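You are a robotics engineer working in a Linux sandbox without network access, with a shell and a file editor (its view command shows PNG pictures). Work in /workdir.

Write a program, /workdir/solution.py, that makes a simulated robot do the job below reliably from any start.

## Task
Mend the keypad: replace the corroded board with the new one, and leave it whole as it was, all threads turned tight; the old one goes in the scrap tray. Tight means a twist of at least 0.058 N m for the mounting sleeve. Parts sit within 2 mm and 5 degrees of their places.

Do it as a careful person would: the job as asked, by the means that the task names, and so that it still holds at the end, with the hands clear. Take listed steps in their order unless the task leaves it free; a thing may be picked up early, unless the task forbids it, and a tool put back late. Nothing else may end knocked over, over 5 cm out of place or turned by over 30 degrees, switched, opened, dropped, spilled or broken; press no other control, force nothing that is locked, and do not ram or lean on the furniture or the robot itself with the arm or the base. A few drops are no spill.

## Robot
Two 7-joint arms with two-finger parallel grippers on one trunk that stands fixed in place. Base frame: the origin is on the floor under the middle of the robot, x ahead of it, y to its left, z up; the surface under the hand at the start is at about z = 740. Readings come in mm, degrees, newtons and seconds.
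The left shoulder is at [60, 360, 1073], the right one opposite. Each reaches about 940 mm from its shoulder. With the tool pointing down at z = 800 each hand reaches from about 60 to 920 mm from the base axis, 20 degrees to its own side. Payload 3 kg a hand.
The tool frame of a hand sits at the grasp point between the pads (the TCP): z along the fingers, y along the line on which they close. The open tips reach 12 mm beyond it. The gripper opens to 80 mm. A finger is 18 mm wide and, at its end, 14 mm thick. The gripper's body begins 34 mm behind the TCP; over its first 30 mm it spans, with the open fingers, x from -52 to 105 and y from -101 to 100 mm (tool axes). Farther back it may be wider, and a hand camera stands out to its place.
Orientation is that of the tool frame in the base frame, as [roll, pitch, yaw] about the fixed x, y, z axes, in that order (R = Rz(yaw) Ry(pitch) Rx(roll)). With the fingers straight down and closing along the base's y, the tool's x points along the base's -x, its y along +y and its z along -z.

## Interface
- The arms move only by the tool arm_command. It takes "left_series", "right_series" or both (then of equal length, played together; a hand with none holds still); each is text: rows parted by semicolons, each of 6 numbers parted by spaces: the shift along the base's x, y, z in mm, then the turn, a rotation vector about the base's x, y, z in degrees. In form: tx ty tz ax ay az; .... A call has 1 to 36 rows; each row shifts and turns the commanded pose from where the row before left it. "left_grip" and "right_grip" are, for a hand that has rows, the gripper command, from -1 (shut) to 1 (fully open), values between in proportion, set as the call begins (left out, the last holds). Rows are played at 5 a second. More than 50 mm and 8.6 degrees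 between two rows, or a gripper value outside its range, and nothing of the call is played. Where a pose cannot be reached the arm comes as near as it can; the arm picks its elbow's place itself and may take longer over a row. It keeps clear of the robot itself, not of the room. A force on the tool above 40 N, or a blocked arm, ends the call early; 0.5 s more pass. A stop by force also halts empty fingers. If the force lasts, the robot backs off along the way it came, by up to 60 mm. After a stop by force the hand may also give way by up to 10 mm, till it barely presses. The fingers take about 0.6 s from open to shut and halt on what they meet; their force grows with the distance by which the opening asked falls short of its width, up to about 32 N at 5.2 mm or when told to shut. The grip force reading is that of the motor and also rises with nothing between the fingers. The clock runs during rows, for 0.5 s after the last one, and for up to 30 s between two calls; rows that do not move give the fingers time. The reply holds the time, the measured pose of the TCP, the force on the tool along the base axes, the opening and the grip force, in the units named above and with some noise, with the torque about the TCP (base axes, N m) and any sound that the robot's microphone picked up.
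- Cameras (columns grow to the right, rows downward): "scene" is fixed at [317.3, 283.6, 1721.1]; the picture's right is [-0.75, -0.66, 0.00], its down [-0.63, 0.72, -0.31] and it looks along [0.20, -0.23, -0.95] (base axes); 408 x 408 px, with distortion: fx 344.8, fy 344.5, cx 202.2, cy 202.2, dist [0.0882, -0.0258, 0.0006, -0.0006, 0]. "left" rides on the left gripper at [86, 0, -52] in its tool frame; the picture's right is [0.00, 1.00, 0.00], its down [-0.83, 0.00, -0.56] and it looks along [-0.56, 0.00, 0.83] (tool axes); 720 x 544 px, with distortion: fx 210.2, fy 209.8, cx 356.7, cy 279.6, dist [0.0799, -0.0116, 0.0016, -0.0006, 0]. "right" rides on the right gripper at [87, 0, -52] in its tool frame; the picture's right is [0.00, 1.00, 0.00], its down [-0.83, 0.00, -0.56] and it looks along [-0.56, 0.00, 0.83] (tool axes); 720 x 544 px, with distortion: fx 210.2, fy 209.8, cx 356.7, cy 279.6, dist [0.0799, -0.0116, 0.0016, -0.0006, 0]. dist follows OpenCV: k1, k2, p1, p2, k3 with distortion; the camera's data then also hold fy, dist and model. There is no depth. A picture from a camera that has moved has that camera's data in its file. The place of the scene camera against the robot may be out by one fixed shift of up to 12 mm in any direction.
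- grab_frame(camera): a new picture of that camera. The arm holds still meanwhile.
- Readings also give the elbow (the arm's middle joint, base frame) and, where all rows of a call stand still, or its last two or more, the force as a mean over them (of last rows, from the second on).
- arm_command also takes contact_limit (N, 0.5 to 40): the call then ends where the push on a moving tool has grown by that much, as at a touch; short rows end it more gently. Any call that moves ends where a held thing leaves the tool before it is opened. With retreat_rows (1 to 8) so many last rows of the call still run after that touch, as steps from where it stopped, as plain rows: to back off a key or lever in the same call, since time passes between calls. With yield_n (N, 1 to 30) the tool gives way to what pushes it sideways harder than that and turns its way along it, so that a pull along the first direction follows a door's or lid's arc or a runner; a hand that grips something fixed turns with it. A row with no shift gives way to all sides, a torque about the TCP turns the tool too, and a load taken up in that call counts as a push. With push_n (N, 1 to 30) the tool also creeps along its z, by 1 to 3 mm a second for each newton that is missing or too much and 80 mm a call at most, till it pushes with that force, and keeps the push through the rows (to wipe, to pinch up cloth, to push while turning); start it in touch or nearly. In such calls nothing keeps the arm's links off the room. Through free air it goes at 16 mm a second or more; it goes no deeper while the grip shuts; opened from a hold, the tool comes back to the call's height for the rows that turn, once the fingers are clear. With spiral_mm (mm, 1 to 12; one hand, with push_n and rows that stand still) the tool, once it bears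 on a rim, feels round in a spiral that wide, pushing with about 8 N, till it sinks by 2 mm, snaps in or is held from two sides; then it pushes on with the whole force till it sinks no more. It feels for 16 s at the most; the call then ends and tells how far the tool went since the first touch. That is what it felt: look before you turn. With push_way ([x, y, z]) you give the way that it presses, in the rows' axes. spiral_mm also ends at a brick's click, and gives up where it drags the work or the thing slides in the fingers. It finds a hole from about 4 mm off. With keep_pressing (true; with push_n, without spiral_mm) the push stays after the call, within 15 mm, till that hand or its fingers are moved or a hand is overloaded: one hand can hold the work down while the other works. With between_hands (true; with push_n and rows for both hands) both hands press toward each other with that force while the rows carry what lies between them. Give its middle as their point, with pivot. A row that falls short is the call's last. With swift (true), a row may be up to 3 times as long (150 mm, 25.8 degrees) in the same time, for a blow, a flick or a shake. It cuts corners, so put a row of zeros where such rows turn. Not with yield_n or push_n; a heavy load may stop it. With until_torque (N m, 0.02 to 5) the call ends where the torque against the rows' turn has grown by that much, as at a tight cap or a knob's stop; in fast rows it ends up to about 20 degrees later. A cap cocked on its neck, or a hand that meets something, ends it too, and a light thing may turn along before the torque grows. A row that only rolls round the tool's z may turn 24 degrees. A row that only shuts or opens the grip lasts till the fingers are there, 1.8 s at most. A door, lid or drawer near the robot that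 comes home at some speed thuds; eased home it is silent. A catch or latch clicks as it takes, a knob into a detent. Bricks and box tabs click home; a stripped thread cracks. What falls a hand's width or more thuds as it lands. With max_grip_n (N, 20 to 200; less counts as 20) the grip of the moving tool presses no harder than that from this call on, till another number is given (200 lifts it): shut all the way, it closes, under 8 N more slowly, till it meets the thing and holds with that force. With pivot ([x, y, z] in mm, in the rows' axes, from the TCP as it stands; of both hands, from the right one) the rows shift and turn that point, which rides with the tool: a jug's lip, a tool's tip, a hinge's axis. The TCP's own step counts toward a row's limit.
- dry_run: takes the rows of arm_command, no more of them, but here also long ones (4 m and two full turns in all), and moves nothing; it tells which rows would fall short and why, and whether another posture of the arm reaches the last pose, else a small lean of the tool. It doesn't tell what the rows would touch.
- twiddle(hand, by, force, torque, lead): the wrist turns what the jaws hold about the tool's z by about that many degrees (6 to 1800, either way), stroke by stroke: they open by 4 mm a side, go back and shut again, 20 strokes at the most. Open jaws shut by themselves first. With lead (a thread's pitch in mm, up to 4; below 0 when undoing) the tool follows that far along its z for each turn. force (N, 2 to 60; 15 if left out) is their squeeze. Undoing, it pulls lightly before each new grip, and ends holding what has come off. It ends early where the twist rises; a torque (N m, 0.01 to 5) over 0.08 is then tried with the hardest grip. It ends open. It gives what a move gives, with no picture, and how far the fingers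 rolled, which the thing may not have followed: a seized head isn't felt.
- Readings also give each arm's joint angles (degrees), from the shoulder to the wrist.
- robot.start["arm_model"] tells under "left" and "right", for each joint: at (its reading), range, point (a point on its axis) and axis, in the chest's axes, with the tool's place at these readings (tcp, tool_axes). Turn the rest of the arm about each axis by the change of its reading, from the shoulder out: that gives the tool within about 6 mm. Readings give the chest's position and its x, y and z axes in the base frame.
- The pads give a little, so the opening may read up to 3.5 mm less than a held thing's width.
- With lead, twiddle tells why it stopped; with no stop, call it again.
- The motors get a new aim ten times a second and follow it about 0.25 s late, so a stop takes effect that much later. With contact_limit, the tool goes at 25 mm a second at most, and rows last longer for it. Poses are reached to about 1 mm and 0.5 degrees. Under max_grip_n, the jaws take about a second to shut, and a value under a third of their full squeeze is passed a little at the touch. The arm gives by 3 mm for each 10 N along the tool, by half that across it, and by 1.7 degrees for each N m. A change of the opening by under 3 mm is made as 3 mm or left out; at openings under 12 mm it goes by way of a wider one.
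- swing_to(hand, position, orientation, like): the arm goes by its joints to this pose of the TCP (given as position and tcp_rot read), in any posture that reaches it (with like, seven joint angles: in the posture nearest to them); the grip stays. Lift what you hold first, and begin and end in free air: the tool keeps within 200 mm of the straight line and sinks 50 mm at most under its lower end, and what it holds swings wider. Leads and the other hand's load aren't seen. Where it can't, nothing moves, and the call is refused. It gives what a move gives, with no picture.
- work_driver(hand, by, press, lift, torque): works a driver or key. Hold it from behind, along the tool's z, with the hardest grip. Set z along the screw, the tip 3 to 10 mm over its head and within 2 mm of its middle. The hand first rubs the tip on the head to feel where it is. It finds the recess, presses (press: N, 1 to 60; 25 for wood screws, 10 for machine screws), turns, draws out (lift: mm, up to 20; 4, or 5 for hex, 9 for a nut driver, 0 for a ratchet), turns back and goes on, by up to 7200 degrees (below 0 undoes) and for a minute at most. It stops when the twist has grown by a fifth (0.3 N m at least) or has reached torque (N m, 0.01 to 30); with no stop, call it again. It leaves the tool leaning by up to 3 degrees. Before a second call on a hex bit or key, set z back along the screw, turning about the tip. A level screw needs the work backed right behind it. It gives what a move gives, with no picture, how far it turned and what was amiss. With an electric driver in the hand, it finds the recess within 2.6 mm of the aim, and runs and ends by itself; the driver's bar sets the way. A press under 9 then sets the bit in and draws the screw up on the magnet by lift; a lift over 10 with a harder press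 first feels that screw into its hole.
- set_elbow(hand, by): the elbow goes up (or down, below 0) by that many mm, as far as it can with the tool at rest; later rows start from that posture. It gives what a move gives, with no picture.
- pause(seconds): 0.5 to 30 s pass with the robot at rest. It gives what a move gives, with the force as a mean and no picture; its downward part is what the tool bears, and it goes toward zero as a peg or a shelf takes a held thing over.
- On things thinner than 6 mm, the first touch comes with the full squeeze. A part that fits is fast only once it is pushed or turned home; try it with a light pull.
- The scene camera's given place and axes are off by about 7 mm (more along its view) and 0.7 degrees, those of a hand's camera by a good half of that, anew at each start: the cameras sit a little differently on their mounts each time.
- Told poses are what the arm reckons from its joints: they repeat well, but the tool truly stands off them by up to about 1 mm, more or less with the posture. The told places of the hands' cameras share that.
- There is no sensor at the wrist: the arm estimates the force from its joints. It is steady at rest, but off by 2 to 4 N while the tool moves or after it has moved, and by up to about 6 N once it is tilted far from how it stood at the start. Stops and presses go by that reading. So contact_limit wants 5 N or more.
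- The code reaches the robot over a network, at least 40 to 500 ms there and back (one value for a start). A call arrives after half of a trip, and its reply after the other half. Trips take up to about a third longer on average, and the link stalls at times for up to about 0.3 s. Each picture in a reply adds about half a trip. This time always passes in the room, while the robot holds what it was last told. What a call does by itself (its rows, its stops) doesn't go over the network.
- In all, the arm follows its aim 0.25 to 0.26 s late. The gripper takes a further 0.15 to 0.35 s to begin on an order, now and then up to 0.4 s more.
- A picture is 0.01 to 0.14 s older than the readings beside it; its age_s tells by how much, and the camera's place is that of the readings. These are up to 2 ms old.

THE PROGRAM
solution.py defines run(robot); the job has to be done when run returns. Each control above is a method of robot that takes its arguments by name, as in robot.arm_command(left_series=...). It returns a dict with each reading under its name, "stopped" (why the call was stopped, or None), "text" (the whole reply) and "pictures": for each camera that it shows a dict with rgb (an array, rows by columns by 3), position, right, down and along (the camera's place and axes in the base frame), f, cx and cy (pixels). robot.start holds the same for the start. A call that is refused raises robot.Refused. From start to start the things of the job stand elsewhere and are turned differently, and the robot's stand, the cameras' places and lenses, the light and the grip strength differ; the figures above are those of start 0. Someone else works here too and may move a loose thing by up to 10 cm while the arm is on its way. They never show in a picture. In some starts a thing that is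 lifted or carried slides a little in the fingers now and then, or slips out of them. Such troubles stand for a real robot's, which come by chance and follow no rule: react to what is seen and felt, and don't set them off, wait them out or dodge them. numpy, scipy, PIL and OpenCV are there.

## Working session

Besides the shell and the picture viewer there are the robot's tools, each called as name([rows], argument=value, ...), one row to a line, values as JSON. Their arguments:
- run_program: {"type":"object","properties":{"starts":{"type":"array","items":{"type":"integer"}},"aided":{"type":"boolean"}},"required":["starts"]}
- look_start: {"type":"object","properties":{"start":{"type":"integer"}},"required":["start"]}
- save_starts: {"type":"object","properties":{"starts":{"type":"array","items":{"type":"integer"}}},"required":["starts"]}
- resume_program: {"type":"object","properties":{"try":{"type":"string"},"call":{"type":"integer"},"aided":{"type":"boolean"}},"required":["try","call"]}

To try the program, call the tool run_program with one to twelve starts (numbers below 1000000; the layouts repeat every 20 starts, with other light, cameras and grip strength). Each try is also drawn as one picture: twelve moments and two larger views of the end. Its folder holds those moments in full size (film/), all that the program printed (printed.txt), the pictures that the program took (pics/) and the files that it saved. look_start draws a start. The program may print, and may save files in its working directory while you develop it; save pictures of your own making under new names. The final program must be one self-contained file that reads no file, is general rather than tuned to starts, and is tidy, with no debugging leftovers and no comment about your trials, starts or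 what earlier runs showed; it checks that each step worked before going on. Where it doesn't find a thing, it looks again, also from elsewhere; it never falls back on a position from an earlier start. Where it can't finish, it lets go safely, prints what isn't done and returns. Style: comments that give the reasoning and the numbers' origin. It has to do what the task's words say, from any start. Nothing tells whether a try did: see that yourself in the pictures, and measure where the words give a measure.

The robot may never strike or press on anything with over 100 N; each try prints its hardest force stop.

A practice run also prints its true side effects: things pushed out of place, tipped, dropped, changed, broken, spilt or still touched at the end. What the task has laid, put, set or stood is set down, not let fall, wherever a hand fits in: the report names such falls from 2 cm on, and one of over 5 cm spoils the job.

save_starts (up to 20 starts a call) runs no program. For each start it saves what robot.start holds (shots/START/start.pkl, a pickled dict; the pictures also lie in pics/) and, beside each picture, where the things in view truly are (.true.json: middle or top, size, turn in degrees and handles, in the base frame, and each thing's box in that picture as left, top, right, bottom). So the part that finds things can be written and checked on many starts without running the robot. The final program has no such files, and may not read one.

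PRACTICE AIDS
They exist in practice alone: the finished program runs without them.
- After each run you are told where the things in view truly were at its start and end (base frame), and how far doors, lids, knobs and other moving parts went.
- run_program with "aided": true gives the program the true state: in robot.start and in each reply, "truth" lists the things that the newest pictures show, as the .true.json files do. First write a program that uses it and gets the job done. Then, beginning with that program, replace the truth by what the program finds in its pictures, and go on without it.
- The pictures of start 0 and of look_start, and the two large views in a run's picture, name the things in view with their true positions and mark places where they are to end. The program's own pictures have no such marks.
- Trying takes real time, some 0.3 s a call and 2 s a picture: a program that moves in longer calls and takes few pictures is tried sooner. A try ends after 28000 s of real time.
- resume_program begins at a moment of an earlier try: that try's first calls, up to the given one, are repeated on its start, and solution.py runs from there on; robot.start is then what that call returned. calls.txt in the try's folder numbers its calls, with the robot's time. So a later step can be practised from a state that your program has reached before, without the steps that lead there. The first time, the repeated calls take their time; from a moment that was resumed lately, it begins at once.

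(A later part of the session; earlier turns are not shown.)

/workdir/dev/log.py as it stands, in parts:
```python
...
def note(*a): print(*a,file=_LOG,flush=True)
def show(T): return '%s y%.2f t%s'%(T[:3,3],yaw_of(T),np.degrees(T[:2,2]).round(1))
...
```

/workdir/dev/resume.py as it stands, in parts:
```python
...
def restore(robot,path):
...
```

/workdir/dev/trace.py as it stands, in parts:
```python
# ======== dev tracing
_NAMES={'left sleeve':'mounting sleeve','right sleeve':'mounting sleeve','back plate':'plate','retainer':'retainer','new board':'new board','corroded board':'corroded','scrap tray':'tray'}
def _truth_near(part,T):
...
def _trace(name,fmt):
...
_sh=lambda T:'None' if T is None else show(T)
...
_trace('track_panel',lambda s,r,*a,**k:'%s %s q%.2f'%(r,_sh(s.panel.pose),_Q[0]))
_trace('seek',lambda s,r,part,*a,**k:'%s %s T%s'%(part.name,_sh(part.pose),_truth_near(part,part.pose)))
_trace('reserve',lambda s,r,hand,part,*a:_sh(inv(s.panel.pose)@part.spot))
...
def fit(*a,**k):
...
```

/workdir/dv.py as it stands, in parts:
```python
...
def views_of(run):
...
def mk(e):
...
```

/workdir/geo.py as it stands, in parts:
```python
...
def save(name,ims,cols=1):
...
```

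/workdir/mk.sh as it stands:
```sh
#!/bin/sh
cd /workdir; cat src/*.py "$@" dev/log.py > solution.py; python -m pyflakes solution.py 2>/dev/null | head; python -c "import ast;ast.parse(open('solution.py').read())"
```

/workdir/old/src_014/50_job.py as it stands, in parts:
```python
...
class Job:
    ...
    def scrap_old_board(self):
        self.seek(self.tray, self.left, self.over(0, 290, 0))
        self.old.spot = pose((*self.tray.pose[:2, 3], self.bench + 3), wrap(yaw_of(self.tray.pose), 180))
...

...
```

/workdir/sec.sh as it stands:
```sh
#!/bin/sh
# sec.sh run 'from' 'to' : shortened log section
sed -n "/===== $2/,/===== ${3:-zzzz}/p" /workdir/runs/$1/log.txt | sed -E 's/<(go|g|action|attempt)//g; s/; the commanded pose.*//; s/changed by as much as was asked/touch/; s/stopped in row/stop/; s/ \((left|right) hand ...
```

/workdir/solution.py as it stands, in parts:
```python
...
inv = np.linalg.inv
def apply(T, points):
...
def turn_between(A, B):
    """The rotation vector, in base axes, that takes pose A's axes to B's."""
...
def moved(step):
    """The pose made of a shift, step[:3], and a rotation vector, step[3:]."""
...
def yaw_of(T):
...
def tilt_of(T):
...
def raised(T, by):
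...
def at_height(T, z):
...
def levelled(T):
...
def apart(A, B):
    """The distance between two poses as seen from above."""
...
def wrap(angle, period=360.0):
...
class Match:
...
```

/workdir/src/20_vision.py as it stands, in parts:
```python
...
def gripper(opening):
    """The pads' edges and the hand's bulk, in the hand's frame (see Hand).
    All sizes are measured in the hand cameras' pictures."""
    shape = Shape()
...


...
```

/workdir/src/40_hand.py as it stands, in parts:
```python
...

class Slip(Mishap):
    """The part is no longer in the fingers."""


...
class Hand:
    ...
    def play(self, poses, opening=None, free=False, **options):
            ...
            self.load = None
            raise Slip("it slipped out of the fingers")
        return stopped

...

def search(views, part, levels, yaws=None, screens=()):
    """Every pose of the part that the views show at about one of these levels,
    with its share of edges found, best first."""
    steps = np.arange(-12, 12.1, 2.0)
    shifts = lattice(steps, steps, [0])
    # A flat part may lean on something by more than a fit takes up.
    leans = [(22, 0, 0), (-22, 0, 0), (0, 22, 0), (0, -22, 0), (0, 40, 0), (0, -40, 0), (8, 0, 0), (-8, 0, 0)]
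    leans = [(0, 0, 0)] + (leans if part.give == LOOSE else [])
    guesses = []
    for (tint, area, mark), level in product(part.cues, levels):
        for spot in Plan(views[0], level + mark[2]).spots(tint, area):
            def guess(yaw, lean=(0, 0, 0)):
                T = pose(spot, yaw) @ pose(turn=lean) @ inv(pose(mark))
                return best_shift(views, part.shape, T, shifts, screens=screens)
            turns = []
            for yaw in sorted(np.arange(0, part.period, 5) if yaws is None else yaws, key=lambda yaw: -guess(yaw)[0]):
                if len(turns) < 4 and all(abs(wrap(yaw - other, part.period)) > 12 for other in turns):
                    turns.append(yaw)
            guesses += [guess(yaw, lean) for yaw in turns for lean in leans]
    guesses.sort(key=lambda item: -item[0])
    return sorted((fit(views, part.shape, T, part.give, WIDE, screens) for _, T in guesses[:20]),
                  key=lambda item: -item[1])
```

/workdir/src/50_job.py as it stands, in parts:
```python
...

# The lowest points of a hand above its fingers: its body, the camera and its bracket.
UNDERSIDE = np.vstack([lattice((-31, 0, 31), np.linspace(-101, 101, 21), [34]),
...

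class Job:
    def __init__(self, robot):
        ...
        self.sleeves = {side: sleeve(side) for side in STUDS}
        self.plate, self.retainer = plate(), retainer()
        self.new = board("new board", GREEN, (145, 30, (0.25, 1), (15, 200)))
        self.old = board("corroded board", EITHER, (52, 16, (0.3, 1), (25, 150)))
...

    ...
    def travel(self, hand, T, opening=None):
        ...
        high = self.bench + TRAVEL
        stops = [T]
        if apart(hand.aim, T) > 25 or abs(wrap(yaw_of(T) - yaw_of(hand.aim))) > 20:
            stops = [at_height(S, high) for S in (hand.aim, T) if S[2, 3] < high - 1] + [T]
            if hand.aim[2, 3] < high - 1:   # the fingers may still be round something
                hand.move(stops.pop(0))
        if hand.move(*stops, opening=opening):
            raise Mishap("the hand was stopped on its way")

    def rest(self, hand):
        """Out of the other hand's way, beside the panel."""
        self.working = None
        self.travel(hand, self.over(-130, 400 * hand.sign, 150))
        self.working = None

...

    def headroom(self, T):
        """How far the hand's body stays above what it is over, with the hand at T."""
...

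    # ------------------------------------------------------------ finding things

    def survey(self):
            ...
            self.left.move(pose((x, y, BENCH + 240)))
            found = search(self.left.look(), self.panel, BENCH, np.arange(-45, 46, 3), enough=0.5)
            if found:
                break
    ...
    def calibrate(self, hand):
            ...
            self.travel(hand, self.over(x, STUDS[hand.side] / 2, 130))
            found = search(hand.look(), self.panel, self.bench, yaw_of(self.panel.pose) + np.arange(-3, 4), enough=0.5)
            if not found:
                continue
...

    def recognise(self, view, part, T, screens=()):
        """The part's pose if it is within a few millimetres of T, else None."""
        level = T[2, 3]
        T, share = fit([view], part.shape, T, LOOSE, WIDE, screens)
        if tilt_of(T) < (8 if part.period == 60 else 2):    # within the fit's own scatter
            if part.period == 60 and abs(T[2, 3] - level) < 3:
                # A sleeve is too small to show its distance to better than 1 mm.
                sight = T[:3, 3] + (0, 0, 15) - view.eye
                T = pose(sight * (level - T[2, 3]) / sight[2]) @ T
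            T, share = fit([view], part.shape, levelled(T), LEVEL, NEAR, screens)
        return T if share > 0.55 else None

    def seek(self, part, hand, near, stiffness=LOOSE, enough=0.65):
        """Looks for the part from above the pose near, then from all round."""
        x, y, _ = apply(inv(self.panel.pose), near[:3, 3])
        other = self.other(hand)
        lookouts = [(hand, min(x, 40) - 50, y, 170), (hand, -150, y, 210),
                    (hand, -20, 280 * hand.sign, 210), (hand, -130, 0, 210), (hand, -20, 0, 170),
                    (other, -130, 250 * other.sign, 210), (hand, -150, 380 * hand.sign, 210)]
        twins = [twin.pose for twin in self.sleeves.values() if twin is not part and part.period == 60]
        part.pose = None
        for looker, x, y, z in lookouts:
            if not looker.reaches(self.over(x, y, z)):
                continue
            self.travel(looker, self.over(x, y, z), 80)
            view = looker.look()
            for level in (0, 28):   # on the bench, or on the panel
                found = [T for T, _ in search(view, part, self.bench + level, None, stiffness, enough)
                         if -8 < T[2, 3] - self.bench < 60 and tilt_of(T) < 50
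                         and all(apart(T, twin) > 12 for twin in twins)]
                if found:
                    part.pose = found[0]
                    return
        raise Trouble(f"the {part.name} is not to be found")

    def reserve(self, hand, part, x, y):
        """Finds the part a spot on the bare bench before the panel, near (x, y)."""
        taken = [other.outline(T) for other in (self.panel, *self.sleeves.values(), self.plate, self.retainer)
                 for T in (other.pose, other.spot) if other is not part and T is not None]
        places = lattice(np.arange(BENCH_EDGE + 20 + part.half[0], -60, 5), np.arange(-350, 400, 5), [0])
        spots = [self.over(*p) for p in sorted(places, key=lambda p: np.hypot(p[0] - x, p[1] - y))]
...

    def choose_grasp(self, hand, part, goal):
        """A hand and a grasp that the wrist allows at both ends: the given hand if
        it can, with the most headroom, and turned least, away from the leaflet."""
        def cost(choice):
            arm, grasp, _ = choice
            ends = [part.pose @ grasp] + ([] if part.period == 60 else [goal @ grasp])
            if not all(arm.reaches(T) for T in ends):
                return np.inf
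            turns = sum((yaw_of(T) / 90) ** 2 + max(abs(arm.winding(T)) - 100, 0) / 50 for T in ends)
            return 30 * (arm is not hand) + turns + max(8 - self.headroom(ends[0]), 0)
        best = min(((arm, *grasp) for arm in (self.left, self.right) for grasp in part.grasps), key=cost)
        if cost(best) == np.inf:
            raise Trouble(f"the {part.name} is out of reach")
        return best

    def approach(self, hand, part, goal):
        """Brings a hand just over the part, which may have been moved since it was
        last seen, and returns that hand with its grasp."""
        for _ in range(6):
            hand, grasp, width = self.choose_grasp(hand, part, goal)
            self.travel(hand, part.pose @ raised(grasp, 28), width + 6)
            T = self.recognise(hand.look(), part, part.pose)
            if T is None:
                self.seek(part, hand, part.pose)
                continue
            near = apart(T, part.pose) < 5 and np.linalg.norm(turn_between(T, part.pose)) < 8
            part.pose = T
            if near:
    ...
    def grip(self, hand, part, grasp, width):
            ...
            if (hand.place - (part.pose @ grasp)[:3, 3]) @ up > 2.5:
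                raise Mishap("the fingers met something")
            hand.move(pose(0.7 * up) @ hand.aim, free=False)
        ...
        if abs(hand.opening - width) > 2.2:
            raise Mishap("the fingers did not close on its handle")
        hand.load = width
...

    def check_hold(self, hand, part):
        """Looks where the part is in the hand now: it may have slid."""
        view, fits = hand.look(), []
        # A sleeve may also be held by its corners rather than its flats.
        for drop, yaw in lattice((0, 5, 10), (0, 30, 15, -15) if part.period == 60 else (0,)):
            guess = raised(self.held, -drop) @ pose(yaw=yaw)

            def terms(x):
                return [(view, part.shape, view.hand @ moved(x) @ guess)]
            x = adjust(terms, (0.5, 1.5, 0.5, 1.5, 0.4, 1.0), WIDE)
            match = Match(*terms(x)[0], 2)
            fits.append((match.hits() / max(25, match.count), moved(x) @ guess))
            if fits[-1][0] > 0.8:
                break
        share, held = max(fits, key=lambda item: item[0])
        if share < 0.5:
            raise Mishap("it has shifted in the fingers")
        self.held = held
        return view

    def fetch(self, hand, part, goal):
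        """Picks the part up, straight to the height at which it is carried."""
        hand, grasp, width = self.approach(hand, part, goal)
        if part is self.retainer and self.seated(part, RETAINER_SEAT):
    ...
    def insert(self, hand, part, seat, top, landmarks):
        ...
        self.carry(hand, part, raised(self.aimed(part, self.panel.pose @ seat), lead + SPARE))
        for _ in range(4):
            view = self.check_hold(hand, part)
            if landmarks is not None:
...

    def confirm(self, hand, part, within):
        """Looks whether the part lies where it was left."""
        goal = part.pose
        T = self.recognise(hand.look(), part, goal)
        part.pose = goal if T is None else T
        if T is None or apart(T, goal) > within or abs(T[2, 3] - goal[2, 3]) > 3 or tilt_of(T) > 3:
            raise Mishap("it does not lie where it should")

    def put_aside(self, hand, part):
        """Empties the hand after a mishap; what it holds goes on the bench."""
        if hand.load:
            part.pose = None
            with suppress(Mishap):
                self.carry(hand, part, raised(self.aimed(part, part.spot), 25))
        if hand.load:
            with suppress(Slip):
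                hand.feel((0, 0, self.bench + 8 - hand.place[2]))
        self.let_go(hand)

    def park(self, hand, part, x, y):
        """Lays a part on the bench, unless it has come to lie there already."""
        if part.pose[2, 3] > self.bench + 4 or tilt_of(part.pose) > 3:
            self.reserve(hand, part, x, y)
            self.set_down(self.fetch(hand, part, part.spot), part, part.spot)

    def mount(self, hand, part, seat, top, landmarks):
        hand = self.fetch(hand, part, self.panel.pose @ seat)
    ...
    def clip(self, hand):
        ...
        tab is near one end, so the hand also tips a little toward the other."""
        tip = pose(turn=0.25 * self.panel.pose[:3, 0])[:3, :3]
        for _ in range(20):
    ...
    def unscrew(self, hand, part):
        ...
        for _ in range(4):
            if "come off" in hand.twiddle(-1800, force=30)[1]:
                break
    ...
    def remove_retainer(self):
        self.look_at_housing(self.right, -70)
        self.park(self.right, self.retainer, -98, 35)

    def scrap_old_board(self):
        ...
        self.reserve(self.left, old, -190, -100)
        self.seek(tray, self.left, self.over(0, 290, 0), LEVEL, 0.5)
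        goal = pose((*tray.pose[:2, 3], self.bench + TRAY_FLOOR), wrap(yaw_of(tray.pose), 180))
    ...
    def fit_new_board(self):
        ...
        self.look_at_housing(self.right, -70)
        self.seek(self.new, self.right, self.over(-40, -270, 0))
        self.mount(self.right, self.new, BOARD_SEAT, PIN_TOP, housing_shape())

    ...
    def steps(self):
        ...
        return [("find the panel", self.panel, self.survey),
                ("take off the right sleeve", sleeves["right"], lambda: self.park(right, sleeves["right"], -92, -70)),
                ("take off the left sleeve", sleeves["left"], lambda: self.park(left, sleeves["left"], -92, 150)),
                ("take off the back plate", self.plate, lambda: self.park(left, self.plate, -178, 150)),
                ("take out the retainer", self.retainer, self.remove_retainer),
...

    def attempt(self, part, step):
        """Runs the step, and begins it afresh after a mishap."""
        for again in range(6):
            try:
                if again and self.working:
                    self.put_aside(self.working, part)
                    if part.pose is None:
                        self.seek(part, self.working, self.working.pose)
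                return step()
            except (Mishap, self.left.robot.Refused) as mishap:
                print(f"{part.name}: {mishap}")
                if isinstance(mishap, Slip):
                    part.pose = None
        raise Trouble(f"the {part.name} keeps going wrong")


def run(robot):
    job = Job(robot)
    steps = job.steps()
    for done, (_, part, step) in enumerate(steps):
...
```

```bash
cd /workdir && python - <<'EOF'
def rep(a,b):
    global s
    assert s.count(a)==1,(s.count(a),a); s=s.replace(a,b)
def between(a,b,new):
    global s
    i=s.index(a); j=s.index(b,i) if b else len(s); s=s[:i]+new+s[j:]
p='src/40_hand.py'; s=open(p).read()
between('def search(',None,'''def search(views, part, levels, yaws=None, screens=()):
    """The poses of the part that the views suggest at about these levels, each
    with its share of edges found, best first."""
    steps = np.arange(-12, 12.1, 2.0)
    shifts = lattice(steps, steps, [0])
    # A flat part may lean on something by more than a fit takes up.
    leans = [(x, 0, 0) for x in (8, -8, 22, -22)] + [(0, y, 0) for y in (20, -20, 40, -40)]
    starts = []
    for (tint, area, mark), level in product(part.cues, levels):
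        for spot in Plan(views[0], level + mark[2]).spots(tint, area):
            def guess(yaw, lean=(0, 0, 0)):
                T = pose(spot, yaw) @ pose(turn=lean) @ inv(pose(mark))
                return *best_shift(views, part.shape, T, shifts, screens=screens), yaw

            guesses, tried = [guess(yaw) for yaw in (np.arange(0, part.period, 5) if yaws is None else yaws)], []
            for score, T, yaw in sorted(guesses, key=lambda item: -item[0]):
                if len(tried) < min(4, part.period / 60) and all(abs(wrap(yaw - t, part.period)) > 12 for t in tried):
                    tried.append(yaw)
                    starts.append(T)
                    if part.give == LOOSE and part.period == 360:
                        better, T, _ = max((guess(yaw, lean) for lean in leans), key=lambda item: item[0])
                        starts += [T] if better > score else []
    return sorted((fit(views, part.shape, T, part.give, WIDE, screens) for T in starts), key=lambda item: -item[1])
''')
open(p,'w').write(s)

p='src/50_job.py'; s=open(p).read()
between('# The lowest points of a hand','class Job:','''

def hand_points(opening):
    """Points on the outside of a hand: the fingertips and, set 3 mm lower for
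    safety, its body, the camera and its bracket."""
    across = opening / 2 + np.linspace(0, 14, 5)
    return np.vstack([lattice(np.linspace(-9, 9, 5), np.r_[across, -across], [-12, -4, 4]),
                      lattice(np.linspace(-31, 31, 7), np.linspace(-101, 101, 21), [31]),
                      lattice((-104, -86), (-20, 0, 20), [37]), [(52, 0, 31)]])


''')
rep('''        self.plate, self.retainer = plate(), retainer()
''','''        self.plate, self.retainer, self.toppled = plate(), retainer(), toppled_sleeve()
''')
between('        stops = [T]\n','    def rest(','''        stops = [T]
        if apart(hand.aim, T) > 25 or np.linalg.norm(turn_between(hand.aim, T)) > 20:
            if hand.aim[2, 3] < high - 1:   # the fingers may still be round something
                hand.move(at_height(hand.aim, high))
            stops = [at_height(T, max(T[2, 3], high))]
        stopped = hand.move(*stops, opening=opening)
        if not stopped and hand.aim[2, 3] > T[2, 3] + 1:
            stopped = hand.move(T, pace=5, contact_limit=12)
        if stopped:
            raise Mishap("the hand was stopped on its way")

''')
rep('''        stops = [T]
        if apart(hand.aim, T) > 25 or np.linalg.norm(turn_between(hand.aim, T)) > 20:
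            if hand.aim[2, 3] < high - 1:   # the fingers may still be round something
                hand.move(at_height(hand.aim, high))
            stops = [at_height(T, max(T[2, 3], high))]
        stopped = hand.move(*stops, opening=opening)
        if not stopped and hand.aim[2, 3] > T[2, 3] + 1:
            stopped = hand.move(T, pace=5, contact_limit=12)
        if stopped:
''','''        if apart(hand.aim, T) < 25 and np.linalg.norm(turn_between(hand.aim, T)) < 20:
            high = min(high, hand.aim[2, 3])
        if hand.aim[2, 3] < high - 1:   # the fingers may still be round something
            hand.move(at_height(hand.aim, high))
        if (hand.move(at_height(T, max(T[2, 3], high)), opening=opening)
                or T[2, 3] < high and hand.move(T, pace=5, contact_limit=12)):
''')
between('    def headroom(','    # ------------------------------------------------------------ finding things','''    def clearance(self, T, opening, part):
        """How far a hand at T stays from all that is known but the part."""
        points = apply(T, hand_points(opening))
        others = [(other.shape, other.pose) for other in (self.tray, self.plate, *self.sleeves.values())
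                  if other is not part and other.pose is not None]
        return min(points[:, 2].min() - self.bench + 2,
                   *(shape.clearance(apply(inv(S), points)) for shape, S in [(FIXTURE, self.panel.pose)] + others))

''')
rep('''            found = search(self.left.look(), self.panel, BENCH, np.arange(-45, 46, 3), enough=0.5)
            if found:''','''            found = search([self.left.look()], self.panel, [BENCH], np.arange(-45, 46, 3))
            if found and found[0][1] > 0.5:''')
rep('''            found = search(hand.look(), self.panel, self.bench, yaw_of(self.panel.pose) + np.arange(-3, 4), enough=0.5)
            if not found:''','''            found = search([hand.look()], self.panel, [self.bench], yaw_of(self.panel.pose) + np.arange(-3, 4))
            if not found or found[0][1] < 0.5:''')
between('    def recognise(','    def reserve(','''    def recognise(self, view, part, T, screens=()):
        """The part's pose if it is within a few millimetres of T, else None."""
        level, small = T[2, 3], max(part.half) < 20
        screens = [*screens, (FIXTURE, self.panel.pose)] if small else screens
        T, share = fit([view], part.shape, T, part.give, WIDE, screens)
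        if tilt_of(T) < (8 if small else 2):    # within the fit's own scatter
            if small and abs(T[2, 3] - level) < 3:
                # A sleeve is too small to show its distance to better than 1 mm.
                sight = apply(T, part.cues[0][2]) - view.eye
                T = pose(sight * (level - T[2, 3]) / sight[2]) @ T
            T, share = fit([view], part.shape, levelled(T), LEVEL, NEAR, screens)
        return T if share > 0.55 else None

    def seek(self, part, hand, near):
        """Looks for the part from above the pose near, then from all round; each
        time in two views, since one does not tell how far off a thing is."""
        x, y, _ = apply(inv(self.panel.pose), near[:3, 3])
        other = self.other(hand)
        lookouts = [(hand, min(x, 40) - 20, y, 140), (hand, -150, y, 210),
                    (hand, -20, 280 * hand.sign, 210), (hand, -130, 0, 210), (hand, 50, y, 150),
                    (other, -130, 250 * other.sign, 210), (hand, -150, 380 * hand.sign, 210)]
        forms, twins, part.pose = [part], [], None
        if part in self.sleeves.values():
            forms.append(self.toppled)
            twins = [twin.pose for twin in self.sleeves.values() if twin.pose is not None]
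        for looker, x, y, z in lookouts:
            stands = [self.over(x, y + side, z) for side in (-40, 40)]
            if not all(looker.reaches(T) for T in stands):
                continue
            views = []
            for T in stands:
                self.travel(looker, T, 80)
                views.append(looker.look())
            found = [(share, T, form) for form in forms
                     for T, share in search(views, form, self.bench + np.array([0, 14, 28, 40]),
                                            screens=[(FIXTURE, self.panel.pose)])
                     if share > 0.6 and -4 < T[2, 3] - self.bench < 60 and tilt_of(T) < 60
                     and all(apart(T, twin) > 12 for twin in twins)]
            if found:
                _, T, form = max(found, key=lambda item: item[0])
                form.pose = T
                if form is self.toppled:
                    self.stand_up(hand, part)
                return
        raise Trouble(f"the {part.name} is not to be found")

''')
rep('''        """Finds the part a spot on the bare bench before the panel, near (x, y)."""
''','''        """Finds the part a spot on the bare bench before the panel, near (x, y)."""
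        if part.spot is not None:
            return
''')
between('    def choose_grasp(','    def approach(','''    def choose_grasp(self, hand, part, goal):
        """A hand and a grasp that the wrist allows at both ends: the given hand if
        it can, clear of all else, upright, and turned least, away from the leaflet."""
        grasps = list(part.grasps)
        if tilt_of(part.pose) > 10:     # the pads can take a leaning part somewhat askew
            grasps += [(raised(grasp, 2.5) @ pose(turn=(0, pitch, 0)), width)
                       for grasp, width in part.grasps for pitch in (15, -15)]

        def cost(choice):
            arm, grasp, width = choice
            ends = [part.pose @ grasp] + ([] if part.period == 60 else [goal @ grasp])
            if not all(arm.reaches(T) for T in ends):
                return np.inf
            turns = sum((yaw_of(T) / 90) ** 2 + max(abs(arm.winding(T)) - 100, 0) / 50 + (tilt_of(T) / 20) ** 2
                        for T in ends)
            tight = max(2 - self.clearance(ends[0], width + 6, part), 0)
            return 30 * (arm is not hand) + turns + 8 * min(tight, 2) + tight + 10 * (grasp is part.tried)
        best = min(((arm, *grasp) for arm in (self.left, self.right) for grasp in grasps), key=cost)
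        if cost(best) == np.inf:
            raise Trouble(f"the {part.name} is out of reach")
        return best

''')
rep('''            if T is None:
                self.seek(part, hand, part.pose)
                continue
''','''            if T is None:
                raise Lost("it is not where it was")
            near = apart(T, part.pose) < 5 and np.linalg.norm(turn_between(T, part.pose)) < 8
''')
rep('''            near = apart(T, part.pose) < 5 and np.linalg.norm(turn_between(T, part.pose)) < 8
            near =''','''            near =''')
rep('''        for _ in range(6):
            hand, grasp, width = self.choose''','''        for _ in range(4):
            hand, grasp, width = self.choose''')
rep('''                raise Mishap("the fingers met something")''','''                part.tried = grasp
                raise Mishap("the fingers met something")''')
rep('''            raise Mishap("the fingers did not close on its handle")''','''            part.tried = grasp
            raise Mishap("the fingers did not close on its handle")''')
between('    def check_hold(','    def fetch(','''    def check_hold(self, hand, part):
        """Looks where the part is in the hand now. It may have slid down or tipped
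        between the pads, and a sleeve may be held by its corners."""
        view, fits = hand.look(), []
        for pitch, drop, yaw in product((0, 10, -10, 22, -22), (0, 5, 10), (0, 30, 15, -15)[:4 if part.period == 60 else 1]):
            guess = raised(pose(turn=(0, pitch, 0)) @ self.held, -drop) @ pose(yaw=yaw)

            def terms(x):
                return [(view, part.shape, view.hand @ moved(x) @ guess)]
            x = adjust(terms, (0.5, 1.5, 0.5, 1.5, 0.4, 1.0), WIDE)
            # So near the camera, edges are blurred and glare hides some of them.
            match = Match(*terms(x)[0], 3)
            share = (match.hits() + match.hits(1.8)) / 2 / max(25, match.count)
            fits.append((share + 0.05 * (not fits), moved(x) @ guess))
            if share > 0.75:
                break
        share, held = max(fits, key=lambda item: item[0])
        if share < 0.5:
            raise Mishap("it has shifted in the fingers")
        self.held = held
        return view

''')
between('    def confirm(','    def put_aside(','''    def confirm(self, hand, part, within):
        """Looks whether the part lies where it was left."""
        goal = part.pose
        part.pose = T = self.recognise(hand.look(), part, goal)
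        if T is None or apart(T, goal) > within or abs(T[2, 3] - goal[2, 3]) > 3 or tilt_of(T) > 3:
            raise Mishap("it does not lie where it should")

    def stand_up(self, hand, part):
        """Takes the toppled sleeve by one end and stands it on the back plate. Only
        there, with its body beyond the plate's edge, can the hand lie over so far."""
        lying = self.toppled
        lying.tried = None if part.tried is None else lying.tried
        hand, grasp, width = self.approach(hand, lying, self.over(-100, 0, 0, -90 * hand.sign))
        self.grip(hand, lying, grasp, width)
        hand.move(raised(hand.aim, 10), at_height(hand.aim, self.bench + 75), pace=15)
        foot = self.over(-14, 65 if hand is self.left else -60, SLEEVE_SEAT)
        T = foot @ pose(yaw=180) @ pose(turn=(0, 80, 0)) @ pose((-21, 0, 5))
        above = raised(pose(T[:3, 3], 180), 45)
        if hand.move(above, raised(T, 45), raised(T, 10), pace=15) or not hand.feel((0, 0, -20)):
            raise Mishap("it finds nothing to stand on")
        hand.open(hand.opening + 12)
        hand.move(raised(hand.aim, 45), above, pace=15)
        self.seek(part, hand, foot)

''')
between('    def park(','    def mount(','''    def park(self, hand, part, x, y):
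        """Lays a part on the bench, unless it has come to lie at its spot already."""
        self.reserve(hand, part, x, y)
        if np.linalg.norm((part.pose - part.spot)[:3, 3]) > 10 or tilt_of(part.pose) > 3:
            self.set_down(self.fetch(hand, part, part.spot), part, part.spot)

''')
rep('hand.twiddle(-1800, force=30)','hand.twiddle(-1800, force=60)')
rep('0.25 * self.panel.pose[:3, 0]','0.3 * self.panel.pose[:3, 0]')
rep('self.retainer, -98, 35)','self.retainer, -185, 0)')
rep('sleeves["right"], -92, -70)','sleeves["right"], -185, 90)')
rep('sleeves["left"], -92, 150)','sleeves["left"], -185, 160)')
rep('self.plate, -178, 150)','self.plate, -105, 75)')
rep('self.over(0, 290, 0), LEVEL, 0.5)','self.over(0, 290, 0))')
rep('''        self.seek(self.new, self.right, self.over(-40, -270, 0))
''','''        if self.new.pose is None:
            self.seek(self.new, self.right, self.over(-70, -250, 0))
''')
between('    def attempt(','\n\ndef run(','''    def attempt(self, part, step):
        """Runs the step, and begins it afresh after a mishap."""
        for again in range(8):
            try:
                if again and self.working:
                    self.put_aside(self.working, part)
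                    if part.pose is None:
                        self.seek(part, self.working, self.working.pose)
                return step()
            except (Mishap, self.left.robot.Refused) as mishap:
                print(f"{part.name}: {mishap}")
                if isinstance(mishap, Lost):
                    part.pose = None
        raise Trouble(f"the {part.name} keeps going wrong")
''')
rep('suppress(Slip)','suppress(Lost)')
open(p,'w').write(s)
p='src/40_hand.py'; s=open(p).read()
rep('''class Slip(Mishap):
    """The part is no longer in the fingers."""''','''class Lost(Mishap):
    """The part has to be sought first."""''')
rep('raise Slip(','raise Lost(')
open(p,'w').write(s)
EOF
./mk.sh dev/trace.py; grep -n "Slip\|headroom\|UNDERSIDE" solution.py
```

```text
(no output)
```

```bash
cd /workdir && sed -i '/lying.tried = None if/d' src/50_job.py && cat > dev/torture.py <<'EOF'


# ======== dev: let parts fall in mid-carry
SLIP={}      # part name (last word) -> chance
_rng=[None]; _done=set(); _STEP=['']
_carry=Job.carry
def _slipping_carry(self,hand,part,T):
    if _rng[0] is None: _rng[0]=np.random.default_rng(int(abs(hand.robot.start['pictures']['scene']['f']*1000))+SEED)
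    key=(_STEP[0],part.name); rng=_rng[0]
    if key in _done or part is self.toppled: return _carry(self,hand,part,T)
    _done.add(key)
    if rng.random()>=SLIP.get(part.name.split()[-1],0): return _carry(self,hand,part,T)
    play=hand.play
    def cut(poses,*a,**k):
        del hand.play
        n=len(poses); at=int(np.clip(n*(FRACTION or rng.random()**1.5*0.9),1,n-2))
        play(poses[:at],*a,**k); w=hand.opening; hand.load=None
        play(poses[at:at+3],w+4); hand.shut(); hand.look()
        note('   ## DROPPED',part.name,'at',apply(inv(self.panel.pose),(poses[at]@self.held)[:3,3]),'->',_truth_near(part,hand.pose))
        print('DROP',part.name)
        raise Lost('dropped')
    hand.play=cut
    return _carry(self,hand,part,T)
Job.carry=_slipping_carry
_att2=Job.attempt
def _attempt2(self,part,step):
    _STEP[0]=id(step); return _att2(self,part,step)
Job.attempt=_attempt2
SEED=0; FRACTION=None
EOF
cat > dev/x4.py <<'EOF'


SLIP={'sleeve':1}; FRACTION=0.6
def run(robot):
    job=restore(robot,'/workdir/runs/014_start0/state_24.pkl')
    for name,part,step in job.steps()[1:3]: job.attempt(part,step)
EOF
python - <<'EOF'
p='/workdir/dev/trace.py'; s=open(p).read()
s=s.replace("_NAMES={","_NAMES={'toppled sleeve':'mounting sleeve',")
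s=s.replace("_trace('seek',lambda s,r,part,*a,**k:'%s %s T%s'%(part.name,_sh(part.pose),_truth_near(part,part.pose)))","""_search=search
def search(views,part,*a,**k):
    import time; t=time.process_time(); r=_search(views,part,*a,**k); best=[]
    for T,q in r:
        if len(best)<3 and all(np.linalg.norm((T-B)[:3,3])>4 or np.linalg.norm(turn_between(T,B))>15 and part.period>60 for B,_ in best): best.append((T,q))
    note('   ## search',part.name,'%d in %.0fs'%(len(r),time.process_time()-t),' | '.join('%s q%.2f'%(show(T),q) for T,q in best),'T',_truth_near(part,r[0][0] if r else None)); return r""")
open(p,'w').write(s)
EOF
./mk.sh dev/trace.py dev/resume.py dev/torture.py dev/x4.py; ls runs/014_start0/state*
```

```text
runs/014_start0/state_0.pkl
runs/014_start0/state_119.pkl
runs/014_start0/state_138.pkl
runs/014_start0/state_165.pkl
runs/014_start0/state_192.pkl
runs/014_start0/state_214.pkl
runs/014_start0/state_24.pkl
runs/014_start0/state_240.pkl
runs/014_start0/state_46.pkl
runs/014_start0/state_70.pkl
runs/014_start0/state_88.pkl
```

resume_program(try="014_start0", call=24, aided=true)

```text
start 0: the program ran to its end; ended at 142 s after 19 calls; force stops 0; side effects: keypad sleeve1 is still touched; picture: runs/018_start0/film.png
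truly, at the start (base frame, mm): new board middle [510.0, -223.0, 753.0], turned -160.0 degrees; panel back plate middle [645.0, 100.0, 776.0], turned -90.0 degrees; mounting sleeve middle [645.0, 212.0, 784.0], turned -90.0 degrees; mounting sleeve middle [645.0, -32.0, 784.0], turned -90.0 degrees; scrap tray top [635.0, 390.0, 743.0], turned -90.0 degrees; spares rest middle [530.0, -155.0, 746.0], turned -60.0 degrees; keypad leaflet middle [857.0, 2.0, 873.0], turned -93.0 degrees; scrap tray middle [635.0, 390.0, 754.0], turned -90.0 degrees; returned keypad panel middle [645.0, 100.0, 766.0], turned -90.0 degrees
truly, at the end (base frame, mm): new board middle [510.0, -223.0, 753.0], turned -160.0 degrees; panel back plate middle [645.0, 100.0, 776.0], turned -90.0 degrees; mounting sleeve middle [645.0, 212.0, 784.0], turned -90.0 degrees; mounting sleeve middle [644.0, -32.0, 810.0], turned -23.0 degrees; scrap tray top [635.0, 390.0, 743.0], turned -90.0 degrees; returned keypad panel middle [645.0, 100.0, 766.0], turned -90.0 degrees; spares rest middle [530.0, -155.0, 746.0], turned -60.0 degrees; keypad leaflet middle [857.0, 2.0, 873.0], turned -93.0 degrees; scrap tray middle [635.0, 390.0, 754.0], turned -90.0 degrees
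rt['pictures']['scene']['f']*1000))+SEED)
                                                              ~~~~~~~~~~~~~~~~~~~~~~~~~~~~^^^^^^^^^
KeyError: 'scene'
```

```bash
cd /workdir && sed -i "s/int(abs(hand.robot.start\['pictures'\]\['scene'\]\['f'\]\*1000))+SEED/int(abs(hand.mount[0,3])*1e4)+SEED/" dev/torture.py && ./mk.sh dev/trace.py dev/resume.py dev/torture.py dev/x4.py
```

```text
(no output)
```

resume_program(try="014_start0", call=24, aided=true)

```text
start 0: the program ran to its end; ended at 154 s after 27 calls; force stops 0; side effects: none; picture: runs/019_start0/film.png
truly, at the start (base frame, mm): new board middle [510.0, -223.0, 753.0], turned -160.0 degrees; panel back plate middle [645.0, 100.0, 776.0], turned -90.0 degrees; mounting sleeve middle [645.0, 212.0, 784.0], turned -90.0 degrees; mounting sleeve middle [645.0, -32.0, 784.0], turned -90.0 degrees; scrap tray top [635.0, 390.0, 743.0], turned -90.0 degrees; spares rest middle [530.0, -155.0, 746.0], turned -60.0 degrees; keypad leaflet middle [857.0, 2.0, 873.0], turned -93.0 degrees; scrap tray middle [635.0, 390.0, 754.0], turned -90.0 degrees; returned keypad panel middle [645.0, 100.0, 766.0], turned -90.0 degrees
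truly, at the end (base frame, mm): new board middle [510.0, -223.0, 753.0], turned -160.0 degrees; panel back plate middle [645.0, 100.0, 776.0], turned -90.0 degrees; mounting sleeve middle [645.0, 212.0, 784.0], turned -90.0 degrees; mounting sleeve middle [530.0, 88.0, 747.0], turned -178.0 degrees; scrap tray top [635.0, 390.0, 743.0], turned -90.0 degrees; returned keypad panel middle [645.0, 100.0, 766.0], turned -90.0 degrees; scrap tray middle [635.0, 390.0, 754.0], turned -90.0 degrees; spares rest middle [530.0, -155.0, 746.0], turned -60.0 degrees; keypad leaflet middle [857.0, 2.0, 873.0], turned -93.0 degrees
DROP right sleeve
right sleeve: dropped
^^
  File "solution.py", line 998, in choose_grasp
    raise Trouble(f"the {part.name} is out of reach")
<run_path>.Trouble: the toppled sleeve is out of reach
```

```bash
cd /workdir && W=260 ./sec.sh 019_start0 'take off the right' | sed -n '14,34p'; cat > t30.py <<'EOF'
from dv import *
run=sys.argv[1]; V=views_of(run); ims=[]
for k in map(int,sys.argv[2:]):
    ims.append(np.clip(mk(V[k]).image,0,255).astype(np.uint8))
ims+=[0*ims[0]]*(len(ims)%2)
Image.fromarray(np.vstack([np.hstack(ims[i:i+2]) for i in range(0,len(ims),2)])).save('tmp_a.png')
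EOF
python t30.py 019_start0 -2 -1
```

```text
11 t135 twiddle<unscrew<fetch<park r twiddle {'hand': 'right','by': -1800,'lead': -1.0,'force': 60} [643.5,-31.7,798.2] y-107.4 w 13.8 g 32.3 F [-0.9,0.2,-1.4] J [-7,43,-197] ['fingers rolled: -180.0','strokes: 2','stopped: it has come off its thread and is st
12 t136 shut<unscrew<fetch<park r r1 {'max_grip_n': 200,'grip': -1.0} [643.5,-31.6,798.2] y-107.4 w 13.8 g 31.5 F [-1.0,0.2,-1.4] J [-7,43,-197] 
13 t136 move<unscrew<fetch<park r r1  [643.6,-31.6,800.1] y-107.4 w 13.8 g 31.8 F [-1.1,-0.3,-1.3] J [-8,44,-197] 
14 look 2 unscrew<fetch<park r
15 t139 move<feel<fetch<park r r6 {'contact_limit': 15} [643.9,-31.2,815.9] y-107.4 w 13.8 g 31.8 F [-1.1,-1.5,-0.8] J [-8,44,-197] 
16 t140 move<fetch<park r r1  [643.9,-31.2,815.8] y-107.4 w 13.8 g 31.9 F [-1.0,-1.5,-0.9] J [-8,44,-197] 
17 look 3 check_hold<_check_hold<fetch<park r
   ## hold right sleeve was [  0.    0.  -20.5] y-0.00 t[0. 0.] now [  0.34  -0.11 -20.18] y0.03 t[0.5 0.1] true-est [-0.3  0.9  0.4] yaw 0 tilt 1
18 t145 cut<move<carry<_slipping_carry r r21  [525.8,106.4,803.5] y95.0 w 13.8 g 32.1 F [-2.3,-2.9,-0.1] J [27,19,-38] 
19 t146 cut<move<carry<_slipping_carry r r3 {'grip': -0.55} [508.8,126.7,803.2] y70.9 w 17.9 g 0.0 F [-1.4,-1.9,0.5] J [33,15,-14] 
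20 t147 shut<cut<move<carry r r1 {'max_grip_n': 200,'grip': -1.0} [508.3,127.2,803.2] y71.1 w 0.0 g 25.2 F [-1.4,-1.5,-0.1] J [33,15,-15] 
21 look 4 cut<move<carry<_slipping_carry r
   ## DROPPED right sleeve at [-123.59   14.38   43.98] -> ([530.0,88.0,747.0],-88.0,90)
22 t149 open<let_go<put_aside r r1 {'grip': -0.82} [508.3,127.2,803.2] y71.1 w 8.1 g 0.2 F [-1.1,-1.4,-0.2] J [33,15,-15] 
23 t150 move<let_go<put_aside r r2  [508.8,127.1,832.0] y71.2 w 8.1 g 0.1 F [-2.5,0.1,-0.1] J [33,16,-15] 
24 t152 move<travel<seek r r9 {'grip': 1.0} [489.2,87.9,878.8] y-0.1 w 79.8 g 0.0 F [-0.9,-1.1,0.4] J [42,4,48] 
25 look 5 seek<_attempt<_attempt2 r
26 t154 move<travel<seek r r3 {'grip': 1.0} [488.3,168.7,878.9] y0.2 w 79.8 g 0.0 F [-1.0,-0.6,0.6] J [47,5,53] 
27 look 6 seek<_attempt<_attempt2 r
   ## search right sleeve 20 in 2s [ 907.29 -106.48  737.81] y56.44 t[-3.1  2.7] q0.59 | [ 928.76 -192.6   739.9 ] y45.31 t[-0.  -4.3] q0.56 | [784.21 -27.56 778.78] y45.81 t[ 3.6 -5.9] q0.54 T ([645.0,212.0,784.0],0.0,0)
   ## search toppled sleeve 63 in 7s [ 832.24 -139.15  779.88] y151.20 t[ 0.6 -0.3] q0.88 | [ 931.43 -193.08  738.18] y173.99 t[ 0. -0.] q0.84 | [ 891.83 -174.17  752.18] y-0.45 t[ 0.5 -0. ] q0.72 T ([530.0,88.0,747.0],-88.0,90)
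```

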